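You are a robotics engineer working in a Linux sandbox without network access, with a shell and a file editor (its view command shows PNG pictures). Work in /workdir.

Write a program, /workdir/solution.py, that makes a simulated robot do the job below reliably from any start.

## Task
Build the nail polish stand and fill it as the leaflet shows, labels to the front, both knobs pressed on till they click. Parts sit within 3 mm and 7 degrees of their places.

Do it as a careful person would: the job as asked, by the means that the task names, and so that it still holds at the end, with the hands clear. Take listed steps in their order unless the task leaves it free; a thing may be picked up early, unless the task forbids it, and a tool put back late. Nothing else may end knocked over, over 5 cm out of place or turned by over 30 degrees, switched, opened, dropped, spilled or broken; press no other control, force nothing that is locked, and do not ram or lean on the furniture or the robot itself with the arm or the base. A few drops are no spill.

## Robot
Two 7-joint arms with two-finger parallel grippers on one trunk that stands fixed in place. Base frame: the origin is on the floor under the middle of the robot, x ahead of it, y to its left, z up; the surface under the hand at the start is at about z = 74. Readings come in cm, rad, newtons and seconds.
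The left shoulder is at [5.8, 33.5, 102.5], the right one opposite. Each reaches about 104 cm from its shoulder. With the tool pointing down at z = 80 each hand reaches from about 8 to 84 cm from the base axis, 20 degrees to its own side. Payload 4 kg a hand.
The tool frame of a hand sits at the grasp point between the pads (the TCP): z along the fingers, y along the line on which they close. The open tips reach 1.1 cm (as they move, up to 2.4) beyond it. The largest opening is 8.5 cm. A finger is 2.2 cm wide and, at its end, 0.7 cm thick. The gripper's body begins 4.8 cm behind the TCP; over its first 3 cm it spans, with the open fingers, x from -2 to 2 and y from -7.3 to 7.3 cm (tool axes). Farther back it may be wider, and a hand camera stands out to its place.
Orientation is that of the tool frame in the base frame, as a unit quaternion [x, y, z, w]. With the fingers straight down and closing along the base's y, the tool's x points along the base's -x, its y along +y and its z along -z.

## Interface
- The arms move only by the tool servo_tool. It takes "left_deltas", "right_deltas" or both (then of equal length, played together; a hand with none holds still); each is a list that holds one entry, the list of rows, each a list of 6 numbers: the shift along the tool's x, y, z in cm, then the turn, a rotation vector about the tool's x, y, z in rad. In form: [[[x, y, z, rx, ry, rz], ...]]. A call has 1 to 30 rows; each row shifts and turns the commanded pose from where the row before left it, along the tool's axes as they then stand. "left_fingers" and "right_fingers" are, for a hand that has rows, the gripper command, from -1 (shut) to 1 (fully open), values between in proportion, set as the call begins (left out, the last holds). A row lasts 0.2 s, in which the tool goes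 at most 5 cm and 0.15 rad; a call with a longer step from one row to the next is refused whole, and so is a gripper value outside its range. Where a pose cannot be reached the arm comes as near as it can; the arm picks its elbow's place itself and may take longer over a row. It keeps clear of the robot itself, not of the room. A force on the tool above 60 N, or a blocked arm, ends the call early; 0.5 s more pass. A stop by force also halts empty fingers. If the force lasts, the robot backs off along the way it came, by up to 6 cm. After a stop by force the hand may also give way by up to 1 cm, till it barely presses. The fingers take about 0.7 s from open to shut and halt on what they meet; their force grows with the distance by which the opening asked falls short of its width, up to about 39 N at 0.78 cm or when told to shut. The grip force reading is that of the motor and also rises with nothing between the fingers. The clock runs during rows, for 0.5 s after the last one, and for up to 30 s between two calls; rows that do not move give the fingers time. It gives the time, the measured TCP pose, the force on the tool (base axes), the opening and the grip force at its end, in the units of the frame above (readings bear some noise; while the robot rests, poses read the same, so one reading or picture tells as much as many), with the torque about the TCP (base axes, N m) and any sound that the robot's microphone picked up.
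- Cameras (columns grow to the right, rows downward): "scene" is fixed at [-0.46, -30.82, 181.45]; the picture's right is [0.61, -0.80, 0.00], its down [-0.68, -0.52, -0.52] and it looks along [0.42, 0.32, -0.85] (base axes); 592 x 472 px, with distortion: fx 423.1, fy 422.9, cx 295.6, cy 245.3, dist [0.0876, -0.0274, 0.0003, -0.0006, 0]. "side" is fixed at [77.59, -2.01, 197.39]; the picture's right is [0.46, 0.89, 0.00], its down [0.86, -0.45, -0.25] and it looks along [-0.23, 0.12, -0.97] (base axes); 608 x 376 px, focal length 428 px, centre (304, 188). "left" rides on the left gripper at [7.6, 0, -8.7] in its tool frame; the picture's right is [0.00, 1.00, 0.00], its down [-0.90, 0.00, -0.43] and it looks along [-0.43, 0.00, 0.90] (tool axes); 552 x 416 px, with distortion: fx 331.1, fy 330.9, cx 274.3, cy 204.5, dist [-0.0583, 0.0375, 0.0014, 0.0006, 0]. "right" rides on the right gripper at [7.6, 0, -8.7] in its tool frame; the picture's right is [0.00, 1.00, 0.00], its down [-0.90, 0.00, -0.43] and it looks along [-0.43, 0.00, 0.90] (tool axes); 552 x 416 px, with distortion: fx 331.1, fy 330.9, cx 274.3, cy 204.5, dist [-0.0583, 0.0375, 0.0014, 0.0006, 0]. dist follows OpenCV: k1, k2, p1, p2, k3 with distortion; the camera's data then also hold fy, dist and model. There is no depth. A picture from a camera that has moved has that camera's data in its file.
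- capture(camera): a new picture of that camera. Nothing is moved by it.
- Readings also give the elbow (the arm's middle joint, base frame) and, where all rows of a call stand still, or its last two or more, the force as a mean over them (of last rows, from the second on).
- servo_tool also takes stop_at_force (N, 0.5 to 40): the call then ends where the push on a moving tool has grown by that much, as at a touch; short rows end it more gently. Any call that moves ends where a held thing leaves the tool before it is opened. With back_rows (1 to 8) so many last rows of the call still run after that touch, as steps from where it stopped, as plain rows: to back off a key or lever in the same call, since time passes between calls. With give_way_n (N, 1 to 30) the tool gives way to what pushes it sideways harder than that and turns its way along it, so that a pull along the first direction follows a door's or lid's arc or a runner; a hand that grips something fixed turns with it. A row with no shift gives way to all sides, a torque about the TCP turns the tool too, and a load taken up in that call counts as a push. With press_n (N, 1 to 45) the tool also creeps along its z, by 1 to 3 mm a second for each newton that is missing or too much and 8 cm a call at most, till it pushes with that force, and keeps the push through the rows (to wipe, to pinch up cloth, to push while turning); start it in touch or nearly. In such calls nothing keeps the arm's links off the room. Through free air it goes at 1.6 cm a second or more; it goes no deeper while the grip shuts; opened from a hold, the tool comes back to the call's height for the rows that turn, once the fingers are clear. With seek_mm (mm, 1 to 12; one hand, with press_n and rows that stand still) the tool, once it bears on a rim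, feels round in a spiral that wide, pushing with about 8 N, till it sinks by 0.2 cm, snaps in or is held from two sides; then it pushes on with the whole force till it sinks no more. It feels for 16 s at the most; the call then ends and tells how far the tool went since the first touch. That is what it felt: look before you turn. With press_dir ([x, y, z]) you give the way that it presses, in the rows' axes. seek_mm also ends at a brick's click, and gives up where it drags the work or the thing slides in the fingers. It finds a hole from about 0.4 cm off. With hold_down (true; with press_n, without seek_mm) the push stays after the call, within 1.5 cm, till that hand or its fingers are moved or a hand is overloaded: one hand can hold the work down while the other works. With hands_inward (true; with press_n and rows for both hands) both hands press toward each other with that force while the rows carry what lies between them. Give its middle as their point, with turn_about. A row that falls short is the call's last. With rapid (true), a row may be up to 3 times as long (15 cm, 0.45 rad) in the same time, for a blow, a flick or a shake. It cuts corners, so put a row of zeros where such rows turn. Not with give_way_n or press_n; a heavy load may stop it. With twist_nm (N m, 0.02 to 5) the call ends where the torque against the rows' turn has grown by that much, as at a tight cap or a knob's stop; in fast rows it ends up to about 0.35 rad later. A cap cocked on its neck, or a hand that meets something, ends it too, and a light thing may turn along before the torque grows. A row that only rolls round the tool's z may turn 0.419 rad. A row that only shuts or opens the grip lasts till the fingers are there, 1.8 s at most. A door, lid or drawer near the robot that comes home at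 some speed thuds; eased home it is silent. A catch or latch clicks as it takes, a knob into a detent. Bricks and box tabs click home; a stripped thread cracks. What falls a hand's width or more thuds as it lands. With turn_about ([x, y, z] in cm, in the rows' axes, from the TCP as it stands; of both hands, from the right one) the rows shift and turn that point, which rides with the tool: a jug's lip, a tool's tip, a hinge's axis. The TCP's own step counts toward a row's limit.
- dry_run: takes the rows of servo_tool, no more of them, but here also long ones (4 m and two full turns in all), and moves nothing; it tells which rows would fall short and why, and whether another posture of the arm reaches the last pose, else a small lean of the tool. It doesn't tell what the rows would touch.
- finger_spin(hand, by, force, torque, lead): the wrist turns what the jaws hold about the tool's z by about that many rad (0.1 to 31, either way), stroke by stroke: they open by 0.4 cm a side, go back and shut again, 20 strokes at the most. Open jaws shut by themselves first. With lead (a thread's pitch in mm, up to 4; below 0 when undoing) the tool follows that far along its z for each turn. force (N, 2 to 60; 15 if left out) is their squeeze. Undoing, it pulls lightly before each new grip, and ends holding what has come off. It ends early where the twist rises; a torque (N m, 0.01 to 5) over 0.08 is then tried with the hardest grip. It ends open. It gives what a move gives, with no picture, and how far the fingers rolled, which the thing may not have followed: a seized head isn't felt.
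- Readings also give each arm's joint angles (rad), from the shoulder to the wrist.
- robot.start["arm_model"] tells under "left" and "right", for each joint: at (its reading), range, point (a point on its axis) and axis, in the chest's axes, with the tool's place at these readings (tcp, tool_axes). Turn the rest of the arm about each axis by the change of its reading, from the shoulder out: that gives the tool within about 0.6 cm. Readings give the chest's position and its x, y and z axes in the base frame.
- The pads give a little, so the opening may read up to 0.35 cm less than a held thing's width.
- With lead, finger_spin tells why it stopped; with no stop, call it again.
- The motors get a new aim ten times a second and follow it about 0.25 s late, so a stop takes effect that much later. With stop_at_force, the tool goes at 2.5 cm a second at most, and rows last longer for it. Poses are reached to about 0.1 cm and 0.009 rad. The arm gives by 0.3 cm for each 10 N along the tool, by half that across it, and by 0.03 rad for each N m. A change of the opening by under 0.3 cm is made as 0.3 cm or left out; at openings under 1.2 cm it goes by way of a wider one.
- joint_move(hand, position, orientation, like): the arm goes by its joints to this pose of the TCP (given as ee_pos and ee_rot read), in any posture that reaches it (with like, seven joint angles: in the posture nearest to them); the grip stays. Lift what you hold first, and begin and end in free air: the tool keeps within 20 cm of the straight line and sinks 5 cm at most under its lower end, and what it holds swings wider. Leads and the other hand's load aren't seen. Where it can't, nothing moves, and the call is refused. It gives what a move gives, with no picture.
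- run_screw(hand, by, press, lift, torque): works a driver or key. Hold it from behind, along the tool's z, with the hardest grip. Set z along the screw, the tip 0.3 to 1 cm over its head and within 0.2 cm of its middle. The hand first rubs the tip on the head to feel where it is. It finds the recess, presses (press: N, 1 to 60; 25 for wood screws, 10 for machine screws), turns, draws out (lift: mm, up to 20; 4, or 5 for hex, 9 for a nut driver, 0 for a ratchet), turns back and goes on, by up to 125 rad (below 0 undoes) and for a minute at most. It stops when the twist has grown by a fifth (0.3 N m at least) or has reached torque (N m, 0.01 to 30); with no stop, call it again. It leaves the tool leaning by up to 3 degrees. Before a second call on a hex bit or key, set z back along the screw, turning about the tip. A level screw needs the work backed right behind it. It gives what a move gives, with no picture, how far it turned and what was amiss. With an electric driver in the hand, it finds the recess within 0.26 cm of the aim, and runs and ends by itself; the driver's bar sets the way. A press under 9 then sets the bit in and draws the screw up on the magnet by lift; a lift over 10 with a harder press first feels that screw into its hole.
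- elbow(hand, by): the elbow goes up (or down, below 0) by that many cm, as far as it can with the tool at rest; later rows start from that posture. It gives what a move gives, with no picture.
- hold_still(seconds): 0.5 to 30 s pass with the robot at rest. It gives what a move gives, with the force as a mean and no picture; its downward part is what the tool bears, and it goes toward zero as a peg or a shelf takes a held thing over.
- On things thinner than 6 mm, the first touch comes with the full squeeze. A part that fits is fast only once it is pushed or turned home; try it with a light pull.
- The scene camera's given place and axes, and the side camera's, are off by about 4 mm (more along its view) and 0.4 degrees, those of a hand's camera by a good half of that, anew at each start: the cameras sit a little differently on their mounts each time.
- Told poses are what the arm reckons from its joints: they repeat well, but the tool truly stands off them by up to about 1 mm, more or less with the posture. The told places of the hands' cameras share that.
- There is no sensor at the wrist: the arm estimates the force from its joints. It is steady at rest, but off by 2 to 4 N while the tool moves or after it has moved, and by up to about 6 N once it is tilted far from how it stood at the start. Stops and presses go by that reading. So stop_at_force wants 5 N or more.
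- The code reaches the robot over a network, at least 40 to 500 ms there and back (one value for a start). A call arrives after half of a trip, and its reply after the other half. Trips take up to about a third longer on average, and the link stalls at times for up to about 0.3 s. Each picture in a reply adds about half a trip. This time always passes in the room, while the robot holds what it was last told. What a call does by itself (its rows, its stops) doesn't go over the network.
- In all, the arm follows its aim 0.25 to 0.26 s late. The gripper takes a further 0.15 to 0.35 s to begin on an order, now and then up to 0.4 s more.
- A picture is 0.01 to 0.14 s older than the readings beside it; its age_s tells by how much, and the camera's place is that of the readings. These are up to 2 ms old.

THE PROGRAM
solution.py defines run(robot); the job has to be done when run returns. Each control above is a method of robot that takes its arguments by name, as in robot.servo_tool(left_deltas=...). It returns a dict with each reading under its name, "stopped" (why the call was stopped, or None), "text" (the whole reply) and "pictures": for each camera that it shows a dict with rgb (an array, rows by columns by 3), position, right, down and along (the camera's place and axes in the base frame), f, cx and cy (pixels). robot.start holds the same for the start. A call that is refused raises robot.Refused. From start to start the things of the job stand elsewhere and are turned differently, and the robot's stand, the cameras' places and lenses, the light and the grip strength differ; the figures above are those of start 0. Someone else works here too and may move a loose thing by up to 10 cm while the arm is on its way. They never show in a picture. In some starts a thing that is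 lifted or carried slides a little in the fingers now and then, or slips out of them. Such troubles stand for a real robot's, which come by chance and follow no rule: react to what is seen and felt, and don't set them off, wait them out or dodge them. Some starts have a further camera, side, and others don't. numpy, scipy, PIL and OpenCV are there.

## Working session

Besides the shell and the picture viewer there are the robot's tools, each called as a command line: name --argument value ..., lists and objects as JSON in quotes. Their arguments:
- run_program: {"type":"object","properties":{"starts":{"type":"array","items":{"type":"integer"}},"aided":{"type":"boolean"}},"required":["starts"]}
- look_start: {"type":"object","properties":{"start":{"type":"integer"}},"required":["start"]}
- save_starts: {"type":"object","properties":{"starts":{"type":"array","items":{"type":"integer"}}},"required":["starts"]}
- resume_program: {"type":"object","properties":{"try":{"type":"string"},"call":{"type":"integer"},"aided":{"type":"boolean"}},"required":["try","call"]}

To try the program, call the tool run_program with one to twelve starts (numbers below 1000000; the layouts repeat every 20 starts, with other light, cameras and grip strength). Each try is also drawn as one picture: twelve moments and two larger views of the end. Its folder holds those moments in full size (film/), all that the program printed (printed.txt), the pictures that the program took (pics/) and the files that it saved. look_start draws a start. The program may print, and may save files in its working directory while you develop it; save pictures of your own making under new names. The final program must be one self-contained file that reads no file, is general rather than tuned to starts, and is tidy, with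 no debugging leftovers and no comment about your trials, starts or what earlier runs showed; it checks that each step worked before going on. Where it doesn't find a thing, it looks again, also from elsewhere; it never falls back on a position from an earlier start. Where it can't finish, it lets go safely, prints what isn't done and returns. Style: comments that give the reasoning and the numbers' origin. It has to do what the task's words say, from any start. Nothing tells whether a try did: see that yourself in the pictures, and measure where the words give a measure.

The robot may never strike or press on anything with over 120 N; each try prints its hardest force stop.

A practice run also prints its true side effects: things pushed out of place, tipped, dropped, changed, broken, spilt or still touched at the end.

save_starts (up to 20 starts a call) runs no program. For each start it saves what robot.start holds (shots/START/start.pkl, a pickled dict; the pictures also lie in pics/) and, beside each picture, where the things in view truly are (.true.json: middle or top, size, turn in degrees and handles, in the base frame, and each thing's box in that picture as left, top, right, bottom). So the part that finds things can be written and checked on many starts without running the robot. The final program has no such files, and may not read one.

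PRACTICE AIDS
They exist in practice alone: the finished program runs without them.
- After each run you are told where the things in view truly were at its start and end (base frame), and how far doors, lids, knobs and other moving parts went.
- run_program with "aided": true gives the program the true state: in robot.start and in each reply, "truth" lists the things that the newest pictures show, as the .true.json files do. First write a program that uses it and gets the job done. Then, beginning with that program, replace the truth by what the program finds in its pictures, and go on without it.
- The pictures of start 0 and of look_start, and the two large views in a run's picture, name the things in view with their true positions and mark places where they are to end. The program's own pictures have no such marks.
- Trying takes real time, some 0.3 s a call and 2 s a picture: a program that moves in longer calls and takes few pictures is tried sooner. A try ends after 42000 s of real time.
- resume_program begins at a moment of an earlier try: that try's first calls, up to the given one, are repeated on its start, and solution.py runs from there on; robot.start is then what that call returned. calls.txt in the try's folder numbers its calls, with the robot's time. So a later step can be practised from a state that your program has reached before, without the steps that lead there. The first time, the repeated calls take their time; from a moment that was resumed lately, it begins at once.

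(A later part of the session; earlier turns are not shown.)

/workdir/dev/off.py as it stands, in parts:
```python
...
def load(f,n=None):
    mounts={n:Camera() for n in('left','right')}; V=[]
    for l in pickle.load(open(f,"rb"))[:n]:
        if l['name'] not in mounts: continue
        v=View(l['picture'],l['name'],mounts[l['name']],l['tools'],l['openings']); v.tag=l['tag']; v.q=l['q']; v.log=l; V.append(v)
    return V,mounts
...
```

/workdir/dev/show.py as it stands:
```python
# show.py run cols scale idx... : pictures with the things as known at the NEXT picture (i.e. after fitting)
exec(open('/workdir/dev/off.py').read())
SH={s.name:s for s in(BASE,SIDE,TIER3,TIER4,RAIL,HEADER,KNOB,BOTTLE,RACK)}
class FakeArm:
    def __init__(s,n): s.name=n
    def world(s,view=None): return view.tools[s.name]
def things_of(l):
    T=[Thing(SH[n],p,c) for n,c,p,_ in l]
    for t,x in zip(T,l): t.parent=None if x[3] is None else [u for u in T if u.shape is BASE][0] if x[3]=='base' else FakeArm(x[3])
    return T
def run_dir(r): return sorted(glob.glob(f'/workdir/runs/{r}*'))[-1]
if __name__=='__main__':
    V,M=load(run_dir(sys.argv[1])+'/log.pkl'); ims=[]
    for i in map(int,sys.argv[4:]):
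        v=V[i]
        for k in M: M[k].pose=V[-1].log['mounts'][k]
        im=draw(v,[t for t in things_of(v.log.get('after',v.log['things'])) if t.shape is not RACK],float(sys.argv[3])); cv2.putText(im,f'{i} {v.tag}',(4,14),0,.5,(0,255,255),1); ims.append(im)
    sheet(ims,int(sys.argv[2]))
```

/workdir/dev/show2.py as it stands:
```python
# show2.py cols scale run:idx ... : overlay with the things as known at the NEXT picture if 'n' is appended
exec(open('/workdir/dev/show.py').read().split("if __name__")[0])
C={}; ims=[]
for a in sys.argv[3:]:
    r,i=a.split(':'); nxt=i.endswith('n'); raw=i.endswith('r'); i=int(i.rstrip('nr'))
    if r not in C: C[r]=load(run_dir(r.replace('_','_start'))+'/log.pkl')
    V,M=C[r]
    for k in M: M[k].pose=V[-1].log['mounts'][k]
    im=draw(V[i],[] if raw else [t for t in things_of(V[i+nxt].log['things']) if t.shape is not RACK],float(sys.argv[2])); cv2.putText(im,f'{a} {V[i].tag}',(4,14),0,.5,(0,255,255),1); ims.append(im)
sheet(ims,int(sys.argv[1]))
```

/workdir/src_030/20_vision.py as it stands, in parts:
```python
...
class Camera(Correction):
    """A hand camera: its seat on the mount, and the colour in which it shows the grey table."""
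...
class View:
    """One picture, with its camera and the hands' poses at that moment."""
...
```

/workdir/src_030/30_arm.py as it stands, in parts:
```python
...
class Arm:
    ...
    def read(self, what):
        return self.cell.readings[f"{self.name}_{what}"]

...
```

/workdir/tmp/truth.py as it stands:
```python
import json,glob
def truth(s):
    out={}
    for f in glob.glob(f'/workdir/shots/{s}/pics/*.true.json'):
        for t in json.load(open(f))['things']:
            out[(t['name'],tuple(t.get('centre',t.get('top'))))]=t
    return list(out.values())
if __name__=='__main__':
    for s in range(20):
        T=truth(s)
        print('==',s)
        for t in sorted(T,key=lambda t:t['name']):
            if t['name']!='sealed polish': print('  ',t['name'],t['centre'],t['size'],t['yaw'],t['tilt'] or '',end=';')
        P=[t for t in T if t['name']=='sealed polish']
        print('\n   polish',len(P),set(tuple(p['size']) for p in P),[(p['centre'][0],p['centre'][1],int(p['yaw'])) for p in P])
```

```bash
cd /workdir && grep -n "" runs/031_start127/notes.txt | sed -n 30,75p | cut -c1-200; echo ...; grep -n -A60 "== knob" runs/031_start127/notes.txt | cut -c1-200 | head -90
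```

```text
30:  still 1.0
31:  still 1.0
32:  still 0.94
33:  still 0.94
34:  still 0.98
35:  still 0.98
36:  still 0.94
37:  still 0.97
38:  still 0.94
39:  still 0.92
40:  still 0.97
41:  still 0.92
42:  still 0.94
43:  still 0.91
44:  still 0.85
45:  still 0.89
46:  still 0.88
47:STOCK 73.5 21 []
48:== side
49:  pic 14 left fetch
50:pre left 0.89 [ 0.031 -0.061  0.007 -0.211 -0.093 -0.080] grasp [ 0.000  0.174 -0.985] 2.7
51:grip 0.89 42.6 [-0.006  0.009  0.013 -0.127 -0.063 -0.151]
52:  pic 15 left seize
53:closed 0.93
54:  pic 16 left measure
55:  load 0.91 [ 0.010  0.010  0.051 -0.290 -0.328 -0.250]
56:  stand 0.94 [ 0.021  0.009 -0.050  0.007] lean []
57:    align 2 0.027
58:lowered [0.001 0.016 0.005 0.025 0.016 0.006] [-0.800  0.200 -0.700]
59:  pic 17 left measure
60:  load 0.83 [-0.035  0.005  0.023 -0.139  0.409 -0.238]
61:  loose 0.83 0.86 [-0.025  0.006  0.130 -0.131  0.463 -0.236]
62:  stand 0.91 [0.028 0.010 0.000 0.005] lean []
63:SEEN 0 [ 0.001 -0.058  0.012  0.017 -0.057  0.141]
64:  pic 18 left insert
65:  stand 0.93 [-0.022  0.008  0.026  0.072] lean [0.007]
66:  in place side 0.92 0.1
67:PLACED side 142.1
68:== side
69:  pic 19 left fetch
70:pre left 0.92 [ 0.029 -0.059 -0.003 -0.096 -0.023  0.067] grasp [ 0.000  0.174 -0.985] 2.7
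71:grip 0.89 43.3 [ 0.061 -0.014 -0.083 -0.018  0.320 -0.128]
72:  pic 20 left seize
73:closed 0.83
74:  pic 21 left measure
75:  load 0.83 [-0.037 -0.015 -0.011 -0.121  0.230 -0.209]
...
506:== knob
507-  pic 139 right fetch
508-pre right 0.92 [-0.084  0.038 -0.006 -0.010  0.025  2.961] grasp [ 0.000  0.259 -0.966] 4.0
509-grip 2.15 42.3 [-0.010 -0.022 -0.076  0.098  0.159  0.334]
510-  pic 140 right seize
511-closed 0.94
512-  ! 1066.3 servo stopped in row 8 (right hand): the held thing left the tool; the commanded pose is now the measured one 
513-  ! 1067.2 servo None {'heard': 'thud'}
514-TROUBLE the knob slipped out of the fingers 1067.2
515-  pic 141 left survey
516-  pic 142 left survey
517-  pic 143 left survey
518-  pic 144 left survey
519-  pic 145 left survey
520-  pic 146 left survey
521-  pic 147 left survey
522-  pic 148 right survey
523-  pic 149 right survey
524-  pic 150 right survey
525-  pic 151 right survey
526-  pic 152 right survey
527-  pic 153 right survey
528-  pic 154 right survey
529-stand 0.93 [51.617  8.610 74.029]
530-    knob 0.62 0.52 [65.812 30.349 75.462] [ 0.528 -0.658 -0.538] 5
531-  in place side 0.95 0.06
532-  in place side 0.95 0.1
533-  in place three-well tier 0.98 0.1
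534-  in place four-well tier 0.76 0.09
535-  in place three-well tier 0.96 0.1
536-  in place back rail 0.97 0.16
537-  in place brown bottle 0.95 0.17
538-  in place grey bottle 0.97 0.17
539-  in place black bottle 0.95 0.09
540-  in place green bottle 0.97 0.15
541-  in place blue bottle 0.97 0.19
542-  in place purple bottle 0.97 0.17
543-  in place pink bottle 0.93 0.17
544-  in place red bottle 0.96 0.13
545-  in place orange bottle 0.96 0.17
546-  in place yellow bottle 0.97 0.21
547-  in place header 0.96 0.16
548-  still 0.82
549-AROUND knob [65.812 30.349 75.462]
550-  pic 155 left look_around
551-  pic 156 left look_around
552-  pic 157 left look_around
553-  pic 158 left look_around
554-  pic 159 left look_around
555-    knob 0.75 0.27 [66.585 30.936 74.727] [ 0.824  0.532 -0.193] 5
556-    knob 0.5 0.3 [66.135 30.225 75.170] [ 0.652 -0.758  0.008] 5
557-FALLEN knob [66.585 30.936 74.727] [ 0.824  0.532 -0.193]
558-STOCK 1193.6 21 []
559:== knob
560-RELAY knob left 2.2 4.0 [-0.000  0.898  2.902] [-0.424 -0.264 -0.866]
561-  pic 160 left relay
562-  there 0.98
563-grip 2.18 43.1 [-0.023  0.047 -0.012 -0.044  0.229  0.079]
564-  pic 161 left seize
565-closed 0.83
566-DOWN knob [30.000 40.000 75.070] [0.000 0.000 1.000]
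567-AROUND knob [30.000 40.000 75.070]
568-  pic 162 left look_around
569-  pic 163 left look_around
570-  pic 164 left look_around
571-  pic 165 left look_around
572-  pic 166 left look_around
573-    knob 0.75 0.97 [30.068 39.916 74.991] [0.007 0.012 1.000] 5
574-    knob 0.5 0.97 [30.068 39.917 74.991] [-0.007  0.013  1.000] 5
575-FALLEN knob [30.068 39.916 74.991] [0.000 0.000 1.000]
576-RELAY knob left 2.2 4.0 [0.000 0.613 2.854] [-0.293 -0.176 -0.940]
577-  pic 167 left relay
578-  there 0.96
579-grip 2.18 42.6 [-0.029  0.008 -0.013 -0.283 -0.284  0.021]
580-  pic 168 left seize
581-closed 0.91
582-DOWN knob [30.000 40.000 75.070] [0.000 0.000 1.000]
583-AROUND knob [30.000 40.000 75.070]
584-  pic 169 left look_around
585-  pic 170 left look_around
586-  pic 171 left look_around
587-  pic 172 left look_around
588-  pic 173 left look_around
589-    knob 0.76 0.95 [30.072 39.949 74.994] [-0.015  0.001  1.000] 5
590-    knob 0.5 0.96 [30.072 39.950 74.993] [-0.013  0.010  1.000] 5
591-FALLEN knob [30.072 39.949 74.994] [-0.000  0.000  1.000]
592-RELAY knob left 2.2 4.0 [-0.000  0.613  2.852] [-0.168 -0.298 -0.940]
593-  pic 174 left relay
594-  there 0.96
595-grip 2.18 43.1 [-0.039  0.028 -0.005  0.050 -0.130  0.213]
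```

```bash
cd /workdir && python3 dev/show2.py 4 0.7 031_127:141n 031_127:142n 031_127:143n 031_127:144n 031_127:145n 031_127:146n 031_127:148n 031_127:149n 031_127:150n 031_127:151n 031_127:153n 031_127:156n; sed -n '/call\|^[0-9]/p' runs/031_start127/calls.txt | grep -n "" | sed -n 1,3p; cat runs/031_start127/printed.txt
```

```text
1:1 1.0 s servo_tool
2:2 3.5 s joint_move
3:3 4.5 s servo_tool
Looking anew: the stand is not where it was.
Looking anew: the three-well tier was not between the fingers.
Looking anew: the knob slipped out of the fingers.
Looking anew: a part does not stay upright.
Looking anew: the knob slipped out of the fingers.
Looking anew: the knob slipped out of the fingers.
Looking anew: the knob slipped out of the fingers.
Not in place: knob, knob
```

View /workdir/tmp/a.png

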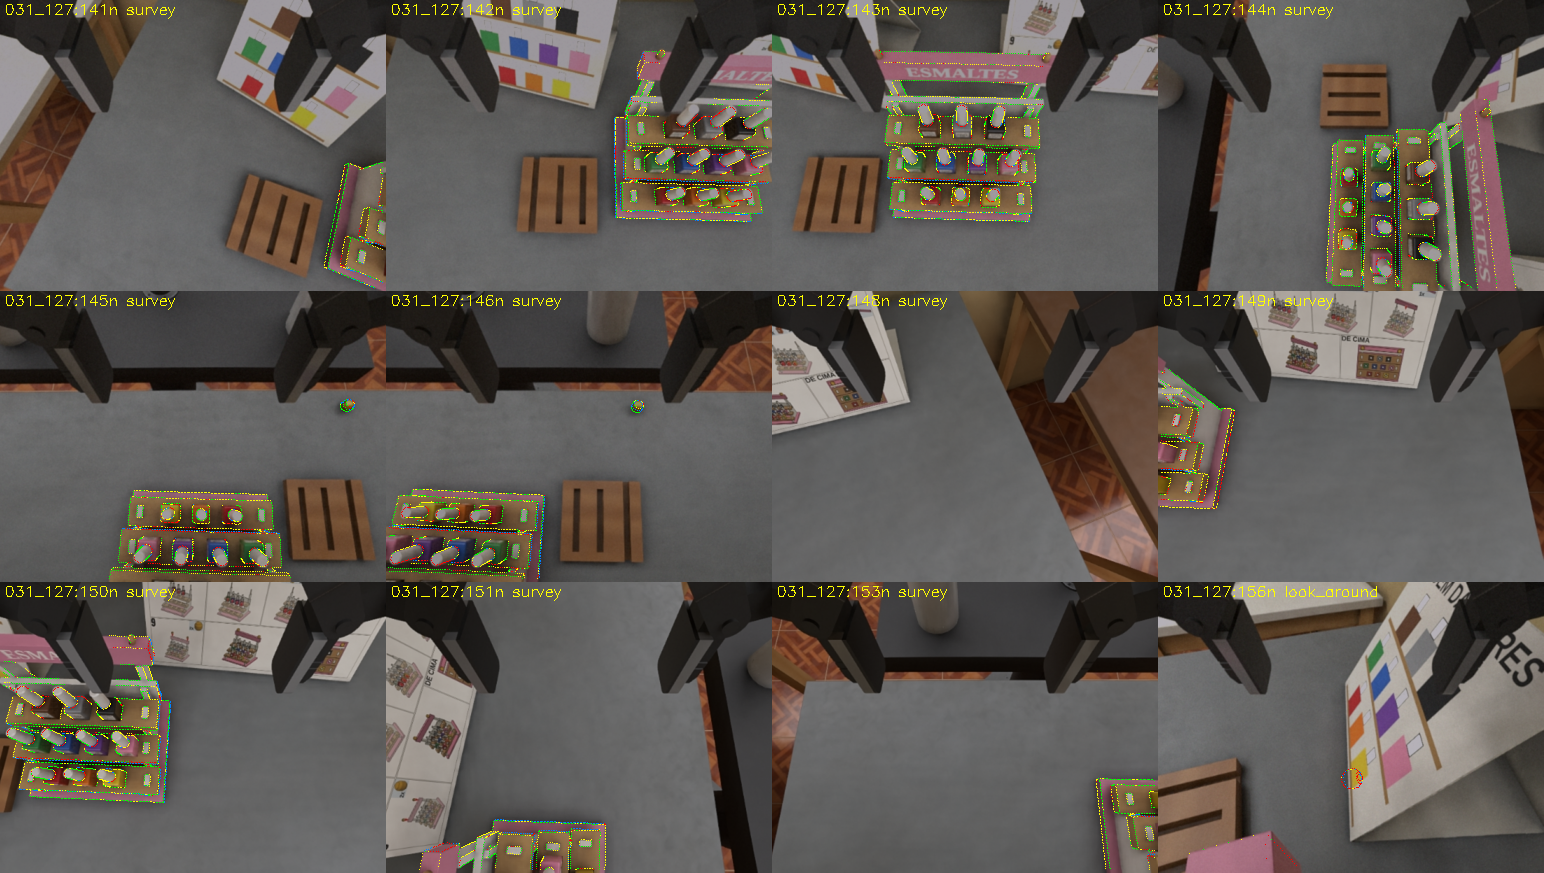

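```bash
cd /workdir && ls runs/031_start127 runs/031_start127/film; cat runs/031_start127/result.txt 2>/dev/null | head -40; grep -n -B3 -A3 "1066\.\|1067\." runs/031_start127/calls.txt; cat dev/fallen.py; cat dev/aid.py
```

```text
runs/031_start127:
calls.txt
film
film.png
first.pkl
log.pkl
notes.txt
pics
printed.txt
solution.py

runs/031_start127/film:
00_0s.png
01_53s.png
02_147s.png
03_258s.png
04_402s.png
05_628s.png
06_963s.png
07_1186s.png
08_1469s.png
09_1823s.png
10_2375s.png
11_2922s.png
584-584 1062.3 s capture
585-585 1064.0 s servo_tool
586-586 1064.2 s dry_run
587:587 1066.3 s servo_tool
588:588 1067.2 s servo_tool
589-589 1068.0 s servo_tool
590-590 1068.8 s servo_tool
591-591 1070.7 s servo_tool
# offline: the state before the last survey of a run + that survey
exec(open('/workdir/dev/stock.py').read().split("if __name__=='__main__':\n  for")[0])
def scene_of(r,first=None):
    d=run_dir(r.replace('_','_start')); j=stocked(d); j.laid=[Thing(t.shape,t.pose) for t in j.things]
    L=pickle.load(open(d+'/log.pkl','rb')); L=L[first:first+14] if first else L[-14:]
    j.mounts={n:Camera() for n in('left','right')}; V=[]
    for l in L:
        v=View(l['picture'],l['name'],j.mounts[l['name']],l['tools'],l['openings']); v.log=l; V.append(v)
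    for k in j.mounts: j.mounts[k].pose=L[0]['mounts'][k]
    j.things=things_of([x for x in L[0]['things'] if x[3] in(None,'base')]); j.base=j.things[0]; j.rack=[t for t in j.things if t.shape is RACK][0]
    for t in j.things:
        if t.parent is not None: min(j.seats,key=lambda s:norm(s.pose[:3,3]-t.pose[:3,3])).thing=t
    return j,V
def state_at(r,i):
    d=run_dir(r.replace('_','_start')); l=pickle.load(open(d+'/log.pkl','rb'))[i]; j=Job(R); f=pickle.load(open(d+'/first.pkl','rb')); j.__dict__.update(f); j.laid_out=Delaunay(j.laid_out)
    j.things=things_of([x for x in l['things'] if x[3] in(None,'base')]); j.base=j.things[0]; j.rack=[t for t in j.things if t.shape is RACK][0]
    for k in j.mounts: j.mounts[k].pose=l['mounts'][k]
    for t in j.things:
        if t.parent is not None: min(j.seats,key=lambda s:norm(s.pose[:3,3]-t.pose[:3,3])).thing=t
    for a in j.arms: a.aim=a.rest; a.heading=a.course(a.rest,0)[3]
    return j
def views_at(j,r,idx):
    L=pickle.load(open(run_dir(r.replace('_','_start'))+'/log.pkl','rb'))
    return [View(L[i]['picture'],L[i]['name'],j.mounts[L[i]['name']],L[i]['tools'],L[i]['openings']) for i in idx]
# ---- development aids (never part of the final program)
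import pickle,time,sys
np.set_printoptions(precision=3,suppress=True,linewidth=200,floatmode='fixed')
KIND={'stand base':BASE,'stepped side':SIDE,'back rail':RAIL,'header sign':HEADER,'three-well tier':TIER3,'four-well tier':TIER4,'sealed polish':BOTTLE}
LOG=[]; TAG=['']; _TXT=[]
def note(*a):
    _TXT.append(' '.join(str(x) for x in a))
def save_log(extra=None):
    pickle.dump(LOG,open('log.pkl','wb')); open('notes.txt','w').write('\n'.join(_TXT)+'\n')
def sv(a,b=None):
    s=step_between(np.eye(4),a) if b is None else step_between(a,b)
    return np.r_[s[:3],s[3:]/DEG]
def from_truth(T):
    return [Thing(KIND[t['name']],shift(t['centre'])@turn(t['yaw']*DEG*Z)@shift(-KIND[t['name']].middle)) for t in T if t['name'] in KIND]
def dump_things(c):
    return [(t.shape.name,t.colour,t.pose.copy(),None if t.parent is None else t.parent.name if t.parent in c.arms else 'base') for t in c.things]
def _look(s,arm):
    if s.laid_out is not None and not TAG[0]: TAG[0]='x'; pickle.dump(dict(cards=s.cards.astype(np.float32),lettering=s.lettering,laid_out=s.laid_out.points[np.unique(s.laid_out.convex_hull)]),open('first.pkl','wb'))
    r=s.robot.capture(camera=arm.name); p=r['pictures'][arm.name]
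    d=dict(tag=sys._getframe(1).f_code.co_name,picture=p,name=arm.name,tools={a.name:a.world() for a in s.arms},openings={a.name:a.read('grip_width') for a in s.arms},q=arm.read('joint angles'),truth=r.get('truth'),things=dump_things(s),mounts={k:m.pose.copy() for k,m in s.mounts.items()})
    LOG.append(d); note('  pic',len(LOG)-1,arm.name,d['tag'])
    v=View(p,arm.name,s.mounts[arm.name],d['tools'],d['openings']); v.index=len(LOG)-1
    return v
Cell.look=_look
_run=run
def run(robot):
    try: _run(robot)
    except Exception:
        import traceback; note(traceback.format_exc()); print(traceback.format_exc()[-300:])
    finally: save_log()
_call=Cell.call
def _c(s,control,**k):
    r=_call(s,control,**k); snd={a:b for a,b in s.readings.items() if 'sound' in a or 'heard' in a}
    if r or snd: note('  !',s.readings['clock'],sys._getframe(1).f_code.co_name,r,snd or '')
    return r
Cell.call=_c
def noted(tag,x):
    note(tag,np.round(x,2)); return x
_ir=Arm.in_reach
def _in_reach(s,c):
    r=_ir(s,c)
    if not r: note('SHORT dry',s.name,c[0].round(1),c[-1].round(1),round(max(s.strain(s.pose(x)) for x in c),2))
    return r
Arm.in_reach=_in_reach
_fo=Arm.follow
def _follow(s,c,*a,**k):
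    r=_fo(s,c,*a,**k)
    if r==FELL_SHORT: note('SHORT',sys._getframe(2).f_code.co_name,s.name,sv(s.pose(c[-1]),s.aim).round(1),s.read('joint angles'))
    return r
Arm.follow=_follow
```

```bash
cd /workdir && cat > tmp/v1.py <<'E'
import pickle,numpy as np
np.set_printoptions(precision=1,suppress=True)
L=pickle.load(open('runs/031_start127/log.pkl','rb'))
for i in (139,140,141):
    print(i,L[i]['tag'],L[i]['tools']['right'][:3,3],[ (t[0],t[2][:3,3]) for t in L[i]['things'] if t[0]=='knob'])
E
python3 tmp/v1.py; python3 -c "
from PIL import Image
im=[Image.open('/workdir/runs/031_start127/film/'+f) for f in ('06_963s.png','07_1186s.png')]
print(im[0].size)
o=Image.new('RGB',(im[0].size[0]*2,im[0].size[1]))
for i,x in enumerate(im): o.paste(x,(i*x.size[0],0))
o.save('/workdir/tmp/a.png')"
```

```text
139 fetch [25.1 23.1 83.6] [('knob', array([25.5, 38.2, 73.9])), ('knob', array([24.8, 23.5, 74. ]))]
140 seize [24.9 23.1 76.9] [('knob', array([25.5, 38.2, 73.9])), ('knob', array([24.7, 23.5, 74. ]))]
141 survey [ 31.9 -54.1 107.8] [('knob', array([25.5, 38.2, 73.9]))]
(640, 400)
```

View /workdir/tmp/a.png

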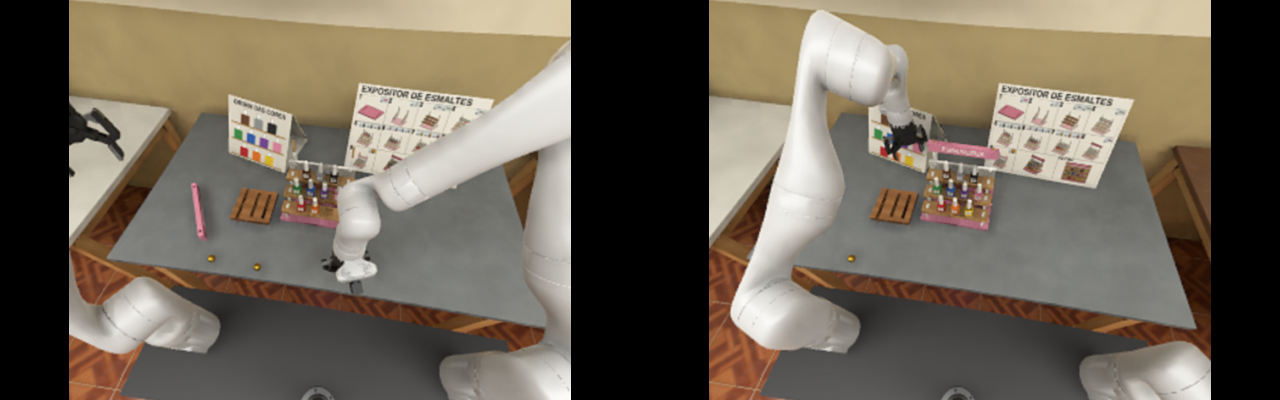

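```bash
cd /workdir && head -120 runs/031_start131/notes.txt | cut -c1-200; cat dev/stock.py
```

```text
  pic 0 left survey
  pic 1 left survey
  pic 2 left survey
  pic 3 left survey
  pic 4 left survey
  pic 5 left survey
  pic 6 left survey
  pic 7 right survey
  pic 8 right survey
  pic 9 right survey
  pic 10 right survey
  pic 11 right survey
  pic 12 right survey
  pic 13 right survey
calibrate 0.98 [ 0.095 -0.126  0.163 -0.053 -0.175  0.021] [ 0.320  0.316 -0.026 -0.238  0.216  0.344]
stand 0.98 [57.772  4.702 73.962]
calibrate 0.95 [ 0.124 -0.146  0.168 -0.076 -0.204  0.010] [ 0.312  0.294 -0.040 -0.273  0.223  0.343]
faces brown [ 0.000 -4.890  0.000 -3.596]
faces green [ 0.000 -3.281  0.000 -1.736]
faces blue [-4.300  6.924  0.000  0.000]
faces yellow [-3.845  0.000 -3.128  0.000]
    grey bottle 0.64 0.56 [ 74.057 -18.692  74.990] [ 0.060 -0.542  0.838] 5
    grey bottle 0.62 0.56 [ 74.509 -18.535  75.325] [-0.806 -0.015  0.592] 5
    grey bottle 0.62 0.4 [ 76.075 -18.608  78.270] [-0.892  0.065 -0.447] 5
    grey bottle 0.6 0.52 [ 75.521 -16.994  77.401] [-0.417 -0.856 -0.307] 5
    grey bottle 0.59 0.97 [ 40.774 -24.430  77.847] [-0.004  0.002  1.000] 6
    grey bottle 0.59 0.62 [ 75.633 -17.299  77.306] [-0.917  0.139 -0.374] 5
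    grey bottle 0.6 0.97 [ 40.773 -24.430  77.848] [ 0.004 -0.002  1.000] 6
    grey bottle 0.54 0.27 [ 69.575 -20.542  85.832] [ 0.178  0.731 -0.658] 5
    grey bottle 0.54 0.32 [ 69.019 -19.822  86.410] [ 0.358  0.680 -0.640] 5
    grey bottle 0.54 0.36 [ 67.188 -20.391  85.605] [ 0.041  0.106 -0.994] 5
    grey bottle 0.54 0.35 [ 69.102 -19.827  86.553] [ 0.531 -0.386 -0.755] 5
    grey bottle 0.54 0.41 [ 32.634 -14.832  77.979] [-0.005  0.355  0.935] 6
    black bottle 0.31 0.41 [ 31.077 -16.518  77.260] [0.713 0.386 0.586] 5
    pink bottle 0.55 0.47 [ 73.665 -18.219  78.788] [ 0.448 -0.114  0.887] 5
    pink bottle 0.55 0.53 [ 75.520 -16.995  77.398] [-0.418 -0.855 -0.308] 5
    pink bottle 0.53 0.6 [ 74.477 -18.100  77.921] [ 0.671  0.080 -0.737] 5
    pink bottle 0.5 0.47 [ 70.686 -18.168  79.287] [ 0.831 -0.260  0.492] 5
    pink bottle 0.48 0.43 [ 76.772 -16.119  76.231] [-0.475 -0.853 -0.216] 5
    pink bottle 0.48 0.52 [ 77.164 -17.564  75.431] [ 0.065  0.953 -0.297] 5
    pink bottle 0.48 0.43 [ 76.664 -16.124  76.353] [-0.850  0.485 -0.208] 5
    pink bottle 0.47 0.51 [ 77.115 -17.568  75.482] [ 0.950 -0.081 -0.300] 5
    pink bottle 0.45 0.42 [ 32.609 -14.453  78.206] [ 0.066 -0.122  0.990] 6
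    pink bottle 0.45 0.88 [ 33.154 -13.708  77.849] [ 0.003 -0.002  1.000] 6
    pink bottle 0.44 0.0 [ 81.618 -17.681  79.250] [ 0.573  0.810 -0.122] 3
    pink bottle 0.44 0.33 [ 73.928 -27.066  77.888] [-0.882 -0.381  0.278] 5
    red bottle 0.41 0.97 [ 38.165 -36.542  77.828] [-0.002 -0.002  1.000] 6
    orange bottle 0.36 0.97 [ 40.774 -24.431  77.847] [-0.004  0.002  1.000] 6
  still 0.99
  still 1.0
  still 0.99
  still 0.99
  still 0.91
  still 0.93
  still 0.99
  still 0.93
  still 0.99
  still 0.92
  still 0.89
  still 0.88
  still 0.92
    grey bottle 0.64 0.63 [ 73.537 -18.523  75.768] [ 0.363 -0.354  0.862] 5
    grey bottle 0.63 0.51 [ 72.395 -18.496  77.782] [ 0.192 -0.710 -0.677] 5
    grey bottle 0.61 0.63 [ 74.610 -18.484  75.070] [ 0.645 -0.182  0.742] 5
    grey bottle 0.61 0.65 [ 75.557 -17.095  76.934] [ 0.222  0.716 -0.662] 5
    grey bottle 0.6 0.51 [ 74.233 -14.846  74.888] [ 0.749 -0.301  0.590] 5
    grey bottle 0.59 0.54 [ 75.414 -16.726  76.401] [ 0.832 -0.458 -0.312] 5
    grey bottle 0.55 0.3 [ 67.492 -20.635  84.113] [-0.496  0.237 -0.835] 5
    grey bottle 0.55 0.3 [ 66.998 -20.719  85.286] [ 0.352 -0.224 -0.909] 5
    grey bottle 0.54 0.33 [ 69.456 -20.193  85.494] [ 0.609 -0.773 -0.179] 4
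    grey bottle 0.53 0.27 [ 75.348 -22.388  75.437] [ 0.972 -0.219  0.080] 5
    grey bottle 0.53 0.19 [ 74.272 -25.745  76.884] [ 0.994 -0.099  0.035] 5
    grey bottle 0.53 0.27 [ 66.028 -20.625  90.229] [-0.251 -0.083 -0.964] 4
AROUND pink bottle [ 33.154 -13.708  77.849]
  pic 14 right look_around
  pic 15 right look_around
  pic 16 right look_around
  pic 17 right look_around
  pic 18 right look_around
    pink bottle 0.48 0.61 [ 77.418 -33.024  76.425] [-0.863 -0.412  0.292] 2
    pink bottle 0.48 0.6 [ 75.379 -32.280  77.378] [-0.250  0.944  0.214] 2
    pink bottle 0.47 0.66 [ 74.336 -27.524  77.650] [-0.846  0.531  0.055] 2
    pink bottle 0.5 0.93 [ 33.143 -13.715  77.874] [-0.000 -0.001  1.000] 5
faces pink [-4.997 -8.704 -1.300 -5.876]
FALLEN pink bottle [ 33.143 -13.715  77.874] [0.000 0.000 1.000]
AROUND red bottle [ 38.165 -36.542  77.828]
  pic 19 right look_around
  pic 20 right look_around
  pic 21 right look_around
  pic 22 right look_around
  pic 23 right look_around
    red bottle 0.33 0.94 [ 38.171 -36.533  77.876] [0.005 0.000 1.000] 5
    red bottle 0.5 0.94 [ 38.171 -36.532  77.875] [0.005 0.000 1.000] 5
faces red [-8.573  4.083 -7.802 -8.252]
FALLEN red bottle [ 38.171 -36.532  77.875] [ 0.000 -0.000  1.000]
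AROUND orange bottle [ 40.774 -24.431  77.847]
  pic 24 right look_around
  pic 25 right look_around
  pic 26 right look_around
  pic 27 right look_around
  pic 28 right look_around
    orange bottle 0.35 0.97 [ 40.760 -24.434  77.859] [0.000 0.002 1.000] 5
    orange bottle 0.5 0.97 [ 40.760 -24.434  77.860] [-0.000 -0.002  1.000] 5
faces orange [ 4.283 -7.435 -5.546 -7.020]
FALLEN orange bottle [ 40.760 -24.434  77.860] [-0.000 -0.000  1.000]
suspect bottle grey 0.641928411260431
AROUND grey bottle [ 72.280 -18.963  78.816]
  pic 29 right look_around
  pic 30 right look_around
  pic 31 right look_around
  pic 32 right look_around
    grey bottle 0.72 0.2 [ 83.235 -21.710  84.940] [ 0.059  0.947 -0.315] 4
    grey bottle 0.72 0.18 [ 83.330 -21.976  84.421] [ 0.030 -0.979  0.202] 4
    grey bottle 0.72 0.24 [ 82.323 -21.776  85.143] [-0.539 -0.177 -0.824] 4
    grey bottle 0.5 0.37 [ 73.766 -18.826  74.991] [ 0.290 -0.270  0.918] 5
    grey bottle 0.71 0.2 [ 83.289 -22.437  74.589] [-0.771  0.235  0.592] 5
    grey bottle 0.7 0.18 [ 79.874 -20.709  76.574] [ 0.984  0.119 -0.131] 5
    grey bottle 0.7 0.18 [ 83.530 -24.500  74.319] [-0.672  0.686  0.279] 5
    grey bottle 0.7 0.39 [ 82.463 -30.460  78.141] [-0.822  0.418  0.387] 4
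    grey bottle 0.7 0.26 [ 82.426 -29.796  80.460] [ 0.745  0.382 -0.547] 5
# offline take_stock on recorded first surveys + compare with truth + planner
exec(open('/workdir/dev/show.py').read().split("if __name__")[0])
import os
VERB='-v' in sys.argv
def note(*a):
    if VERB: print(*a)
def noted(t,x): return x
class R: start={'clock':0,**{f'{n}_{k}':v for n in('left','right') for k,v in(('ee_pos',[40,0,100]),('ee_rot',[0,1,0,0]),('grip_width',8.5))}}
def stocked(d,fresh=False):
    j=Job(R); c=d+'/stock.pkl'
    if os.path.exists(c) and not fresh: T,j.cards,j.lettering=pickle.load(open(c,'rb')); j.things=things_of(T); j.base=j.things[0]; j.rack=[t for t in j.things if t.shape is RACK][0]
    else:
        V,j.mounts=load(d+'/log.pkl',14); j.find_stand(V); j.find_laid_out(V); pickle.dump(([(t.shape.name,t.colour,t.pose,None) for t in j.things],j.cards,j.lettering),open(c,'wb'))
    j.laid_out=Delaunay(np.vstack([t.points()[:,:2] for t in j.things]))
    for a in j.arms: a.aim=a.rest; a.heading=a.course(a.rest,0)[3]
    return j
if __name__=='__main__':
  for d in sorted(sum([glob.glob(f'/workdir/runs/{r}*') for r in sys.argv[1:]],[])):
    t0=time.time(); j=stocked(d,True); s=int(d.split('start')[1]); out=[]
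    for t in true_things(s):
        c=[u for u in j.things if u.shape is t.shape]
        if not c: out.append(f'NO {t}'); continue
        u=min(c,key=lambda u:norm(u.middle()-t.middle())); e=norm(u.middle()-t.middle()); a=wrap(yaw_of(u.pose)-yaw_of(t.pose),{BOTTLE:90 if u.labels[0]<.7 else 360,SIDE:360}.get(t.shape,180)*DEG)/DEG
        if e>.25 or abs(a)>3: out.append(f'{u} {e:.2f} {a:.0f}')
    print(s,len(j.things),out,[u.pose[:2,3].round(0) for u in j.things if u.shape is KNOB],round(time.time()-t0))
```

```bash
cd /workdir && python3 dev/show2.py 3 0.9 031_131:2r 031_131:4r 031_131:8r 031_131:10r 031_131:11r 031_131:12r
```

```text
(no output)
```

View /workdir/tmp/a.png

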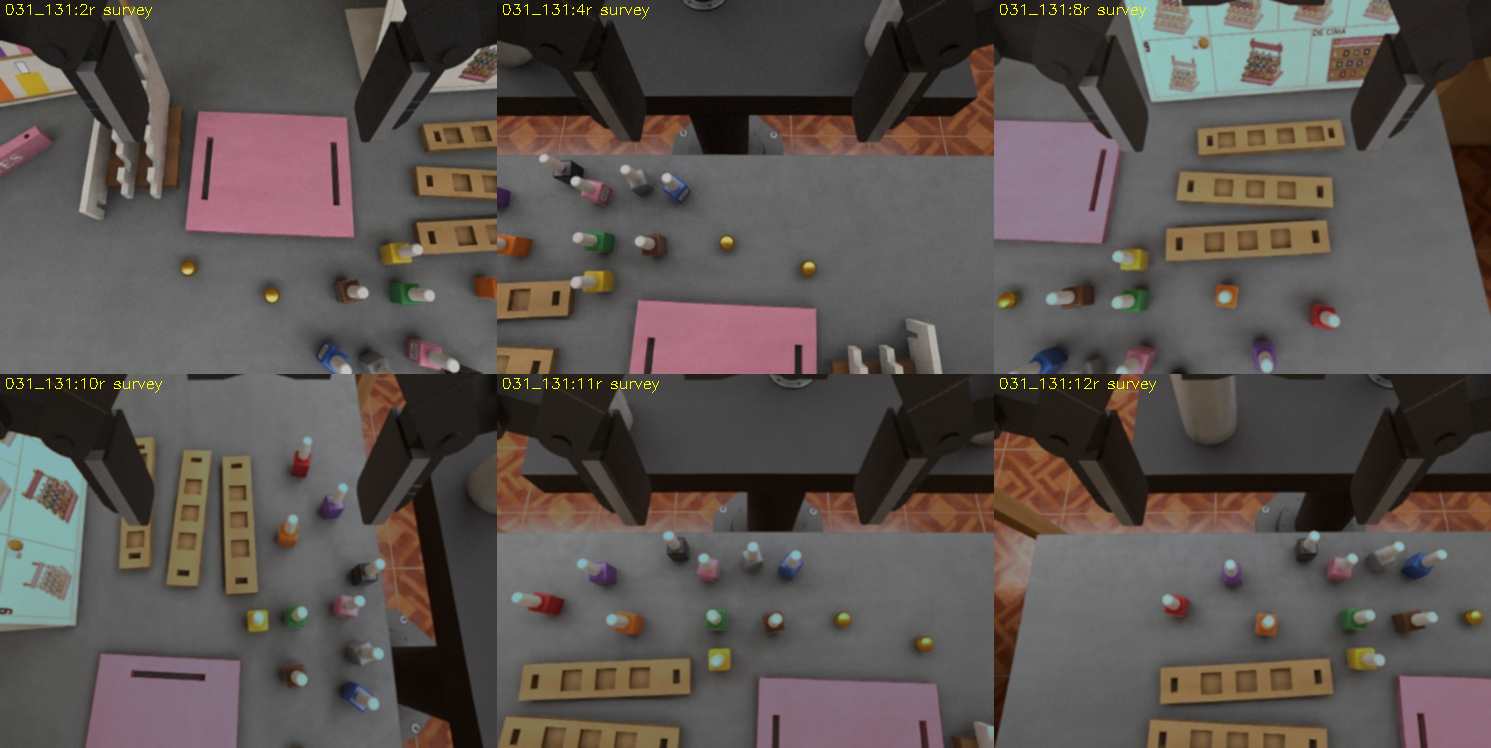

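```bash
cd /workdir && cat dev/show.py | head -40; cat > tmp/v2.py <<'E'
exec(open('/workdir/dev/stock.py').read().split("if __name__=='__main__':\n  for")[0])
np.set_printoptions(precision=0,suppress=True,linewidth=200)
V,m=load('runs/031_start131/log.pkl',34)
for i,v in enumerate(V):
    raw=cv2.GaussianBlur(np.asarray(v.log['picture']['rgb'],np.float32),(0,0),1.5)
    print(i,v.name,raw.max((0,1)),cv2.GaussianBlur(v.rgb,(0,0),1.4).max((0,1)),np.median(raw,(0,1)))
E
python3 tmp/v2.py; du -sh runs; df -h /workdir | tail -1
```

```text
# show.py run cols scale idx... : pictures with the things as known at the NEXT picture (i.e. after fitting)
exec(open('/workdir/dev/off.py').read())
SH={s.name:s for s in(BASE,SIDE,TIER3,TIER4,RAIL,HEADER,KNOB,BOTTLE,RACK)}
class FakeArm:
    def __init__(s,n): s.name=n
    def world(s,view=None): return view.tools[s.name]
def things_of(l):
    T=[Thing(SH[n],p,c) for n,c,p,_ in l]
    for t,x in zip(T,l): t.parent=None if x[3] is None else [u for u in T if u.shape is BASE][0] if x[3]=='base' else FakeArm(x[3])
    return T
def run_dir(r): return sorted(glob.glob(f'/workdir/runs/{r}*'))[-1]
if __name__=='__main__':
    V,M=load(run_dir(sys.argv[1])+'/log.pkl'); ims=[]
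    for i in map(int,sys.argv[4:]):
        v=V[i]
        for k in M: M[k].pose=V[-1].log['mounts'][k]
        im=draw(v,[t for t in things_of(v.log.get('after',v.log['things'])) if t.shape is not RACK],float(sys.argv[3])); cv2.putText(im,f'{i} {v.tag}',(4,14),0,.5,(0,255,255),1); ims.append(im)
    sheet(ims,int(sys.argv[2]))
0 left [ 229.  224.  223.] [ 189.  183.  185.] [ 119.  115.  111.]
1 left [ 225.  219.  209.] [ 188.  181.  176.] [ 115.  114.  111.]
2 left [ 227.  225.  219.] [ 199.  196.  195.] [ 109.  106.  101.]
3 left [ 240.  242.  239.] [ 197.  196.  197.] [ 111.  104.  100.]
4 left [ 231.  229.  227.] [ 193.  189.  191.] [ 112.  104.   96.]
5 left [ 229.  222.  213.] [ 188.  180.  176.] [ 116.  107.  104.]
6 left [ 228.  220.  206.] [ 186.  177.  169.] [ 117.   95.   83.]
7 right [ 255.  231.  184.] [ 161.  199.  194.] [ 155.  105.   75.]
8 right [ 255.  255.  204.] [ 145.  197.  193.] [ 177.  128.  102.]
9 right [ 255.  228.  182.] [ 161.  197.  192.] [ 157.  112.   89.]
10 right [ 255.  255.  225.] [ 132.  179.  192.] [ 179.  125.   97.]
11 right [ 255.  254.  232.] [ 132.  178.  197.] [ 176.  120.   89.]
12 right [ 255.  251.  210.] [ 143.  192.  195.] [ 165.  110.   79.]
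13 right [ 255.  245.  205.] [ 144.  187.  190.] [ 168.  102.   70.]
14 right [ 255.  255.  211.] [ 150.  205.  207.] [ 167.  120.   96.]
15 right [ 255.  255.  208.] [ 142.  194.  194.] [ 156.   97.   70.]
16 right [ 255.  254.  222.] [ 127.  172.  181.] [ 146.   93.   64.]
17 right [ 255.  249.  204.] [ 134.  177.  177.] [ 132.   85.   63.]
18 right [ 255.  255.  218.] [ 122.  166.  172.] [ 175.  117.   88.]
19 right [ 255.  255.  226.] [ 141.  191.  208.] [ 181.  132.  105.]
20 right [ 255.  255.  215.] [ 141.  193.  200.] [ 180.  114.   75.]
21 right [ 255.  239.  197.] [ 134.  169.  169.] [ 171.  110.   71.]
22 right [ 255.  221.  180.] [ 147.  173.  172.] [ 148.   90.   60.]
23 right [ 255.  249.  199.] [ 134.  179.  174.] [ 157.  106.   80.]
24 right [ 255.  255.  218.] [ 148.  202.  212.] [ 173.  124.   97.]
25 right [ 255.  254.  203.] [ 151.  204.  200.] [ 165.  102.   70.]
26 right [ 255.  236.  193.] [ 134.  168.  166.] [ 155.  100.   70.]
27 right [ 255.  231.  190.] [ 147.  180.  181.] [ 147.   98.   69.]
28 right [ 255.  236.  194.] [ 148.  188.  188.] [ 153.  102.   69.]
29 right [ 255.  255.  207.] [ 148.  203.  201.] [ 197.  123.   96.]
30 right [ 255.  241.  193.] [ 148.  192.  188.] [ 170.  116.   85.]
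31 right [ 255.  254.  210.] [ 126.  171.  172.] [ 212.  141.  107.]
32 right [ 255.  253.  202.] [ 126.  170.  166.] [ 208.  131.  102.]
33 left [ 230.  230.  230.] [ 223.  225.  229.] [ 139.  121.   96.]
7.3G	runs
/dev/vda        252G  9.2G   73G  12% /
```

```bash
cd /workdir && cat dev/off.py | head -40; cat > tmp/v3.py <<'E'
exec(open('/workdir/dev/stock.py').read().split("if __name__=='__main__':\n  for")[0])
np.set_printoptions(precision=0,suppress=True,linewidth=200)
seen={}
for d in sorted(glob.glob('runs/0[23]*_start*')):
    s=int(d.split('start')[1].split('_')[0])
    if s in seen or not os.path.exists(d+'/log.pkl'): continue
    L=pickle.load(open(d+'/log.pkl','rb'))
    if len(L)<14 or L[0]['tag']!='survey' or L[0]['things']: continue
    out=[]
    for i in (2,4,9,11):
        c=Camera(); l=L[i]; View(l['picture'],l['name'],c,l['tools'],l['openings']); out.append(c.grey)
    seen[s]=out
    pickle.dump(L[:14],open(f'tmp/first_{s}.pkl','wb'))
    print(s,*out)
E
python3 tmp/v3.py
```

```text
"offline helpers: exec the src modules, load logs, draw overlays"
import glob,pickle,sys,time,json
for f in sorted(glob.glob('/workdir/src/*.py')): exec(compile(open(f).read(),f,'exec'))
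np.set_printoptions(precision=3,suppress=True,linewidth=200,sign=' ',floatmode='fixed')
sys.path.insert(0,'/workdir/tmp')
from truth import truth
KIND={'stand base':BASE,'stepped side':SIDE,'back rail':RAIL,'header sign':HEADER,'three-well tier':TIER3,'four-well tier':TIER4,'sealed polish':BOTTLE}
def true_things(s):
    return [Thing(KIND[t['name']],shift(t['centre'])@turn(t['yaw']*DEG*Z)@shift(-KIND[t['name']].middle)) for t in truth(s%20)]
def load(f,n=None):
    mounts={n:Camera() for n in('left','right')}; V=[]
    for l in pickle.load(open(f,"rb"))[:n]:
        if l['name'] not in mounts: continue
        v=View(l['picture'],l['name'],mounts[l['name']],l['tools'],l['openings']); v.tag=l['tag']; v.q=l['q']; v.log=l; V.append(v)
    return V,mounts
def draw(v,things,scale=2,scene=None,flip=True,crop=None):
    im=cv2.resize(np.clip(v.rgb[...,::-1],0,255).astype(np.uint8),None,fx=scale,fy=scale,interpolation=cv2.INTER_CUBIC)
    for t in things:
        m=Match(v,t,things if scene is None else scene,2)
        if not len(m.points): continue
        miss,tr=m.misses(1.)
        for p,a,b,w in zip(m.pixels,miss,tr,m.weight):
            c=(255,128,0) if w==0 else (0,255,0) if abs(a)<.4 and b>0 else (0,255,255) if abs(a)<1 and b>0 else (0,0,255)
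            q=np.round((p+.5)*scale-.5).astype(int); im[q[1]:q[1]+1+(scale>2),q[0]:q[0]+1+(scale>2)]=c
    im=np.ascontiguousarray(im[::-1,::-1]) if flip else im
    if crop: im=im[int(crop[1]*scale):int(crop[3]*scale),int(crop[0]*scale):int(crop[2]*scale)]
    return im
def sheet(ims,cols,out='/workdir/tmp/a.png'):
    H=max(i.shape[0] for i in ims);W=max(i.shape[1] for i in ims)
    M=np.zeros((H*((len(ims)+cols-1)//cols),W*cols,3),np.uint8)
    for k,i in enumerate(ims): M[k//cols*H:k//cols*H+i.shape[0],k%cols*W:k%cols*W+i.shape[1]]=i
    cv2.imwrite(out,M)
def sv(a,b=None):
    s=step_between(np.eye(4),a) if b is None else step_between(a,b)
    return np.r_[s[:3],s[3:]/DEG]
def plane_ls(views,things,scene):
    keys={};A=[];b=[];W=[]
    for v in views:
        for t in things:
            m=Match(v,t,scene,3)
81 [ 97.  97.  98.] [ 101.  102.  103.] [ 109.  118.  125.] [ 124.  134.  143.]
82 [ 106.  108.  102.] [ 124.  126.  120.] [ 118.  120.  114.] [ 117.  120.  115.]
89 [ 126.  125.  119.] [ 124.  124.  118.] [ 112.  110.  106.] [ 124.  123.  118.]
92 [ 116.  112.  107.] [ 113.  110.  105.] [ 99.  97.  93.] [ 103.  102.   98.]
83 [ 126.  124.  117.] [ 115.  114.  108.] [ 118.  115.  109.] [ 118.  114.  108.]
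90 [ 135.  127.  119.] [ 141.  133.  125.] [ 116.  112.  107.] [ 117.  112.  108.]
112 [ 121.  122.  121.] [ 127.  127.  127.] [ 121.  118.  114.] [ 131.  128.  123.]
88 [ 112.  115.  112.] [ 129.  133.  131.] [ 116.  112.  107.] [ 116.  112.  108.]
91 [ 118.  117.  111.] [ 131.  130.  124.] [ 120.  119.  113.] [ 124.  123.  117.]
93 [ 115.  119.  123.] [ 142.  147.  153.] [ 124.  124.  124.] [ 128.  128.  129.]
96 [  99.  100.   95.] [ 111.  112.  106.] [ 117.  114.  107.] [ 123.  121.  114.]
99 [ 119.  119.  118.] [ 123.  124.  122.] [ 118.  119.  116.] [ 115.  117.  113.]
109 [ 127.  129.  129.] [ 139.  141.  142.] [ 104.  106.  106.] [ 110.  112.  113.]
115 [ 99.  99.  95.] [ 116.  116.  112.] [ 104.  104.  101.] [ 109.  109.  106.]
118 [ 129.  131.  125.] [ 123.  126.  120.] [  99.  104.  103.] [ 106.  111.  110.]
120 [ 117.  117.  112.] [ 127.  128.  123.] [ 122.  122.  118.] [ 132.  133.  129.]
121 [  99.  100.   99.] [ 109.  110.  111.] [ 88.  90.  88.] [ 106.  109.  108.]
122 [ 104.  103.   98.] [ 115.  114.  108.] [ 125.  122.  117.] [ 128.  125.  120.]
123 [ 111.  109.  104.] [ 109.  108.  103.] [ 103.  100.   97.] [ 117.  113.  110.]
124 [ 115.  116.  116.] [ 118.  119.  120.] [ 105.  109.  109.] [ 113.  118.  118.]
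125 [ 110.  110.  109.] [ 122.  123.  123.] [ 105.  106.  105.] [ 109.  110.  110.]
126 [ 109.  112.  111.] [ 140.  144.  144.] [ 111.  106.   99.] [ 115.  110.  104.]
127 [ 148.  152.  147.] [ 165.  169.  164.] [ 114.  115.  110.] [ 119.  119.  114.]
128 [ 108.  110.  106.] [ 109.  112.  108.] [ 118.  117.  112.] [ 131.  130.  125.]
130 [ 113.  112.  111.] [ 114.  113.  113.] [ 101.  108.  105.] [ 94.  99.  97.]
131 [ 114.  115.  113.] [ 120.  121.  119.] [ 158.  116.   95.] [ 194.  143.  118.]
132 [ 120.  127.  128.] [ 121.  128.  130.] [ 123.  127.  125.] [ 132.  135.  134.]
133 [ 116.  110.  109.] [ 116.  110.  109.] [ 104.  100.   97.] [ 114.  110.  106.]
134 [ 147.  148.  142.] [ 148.  149.  144.] [ 127.  120.  112.] [ 122.  116.  108.]
136 [ 87.  93.  94.] [ 105.  113.  114.] [ 102.  114.  119.] [ 104.  117.  123.]
137 [ 102.  110.  116.] [ 115.  124.  131.] [ 111.  115.  116.] [ 121.  126.  127.]
139 [ 118.  112.  104.] [ 112.  107.   99.] [ 119.  116.  110.] [ 125.  121.  115.]
```

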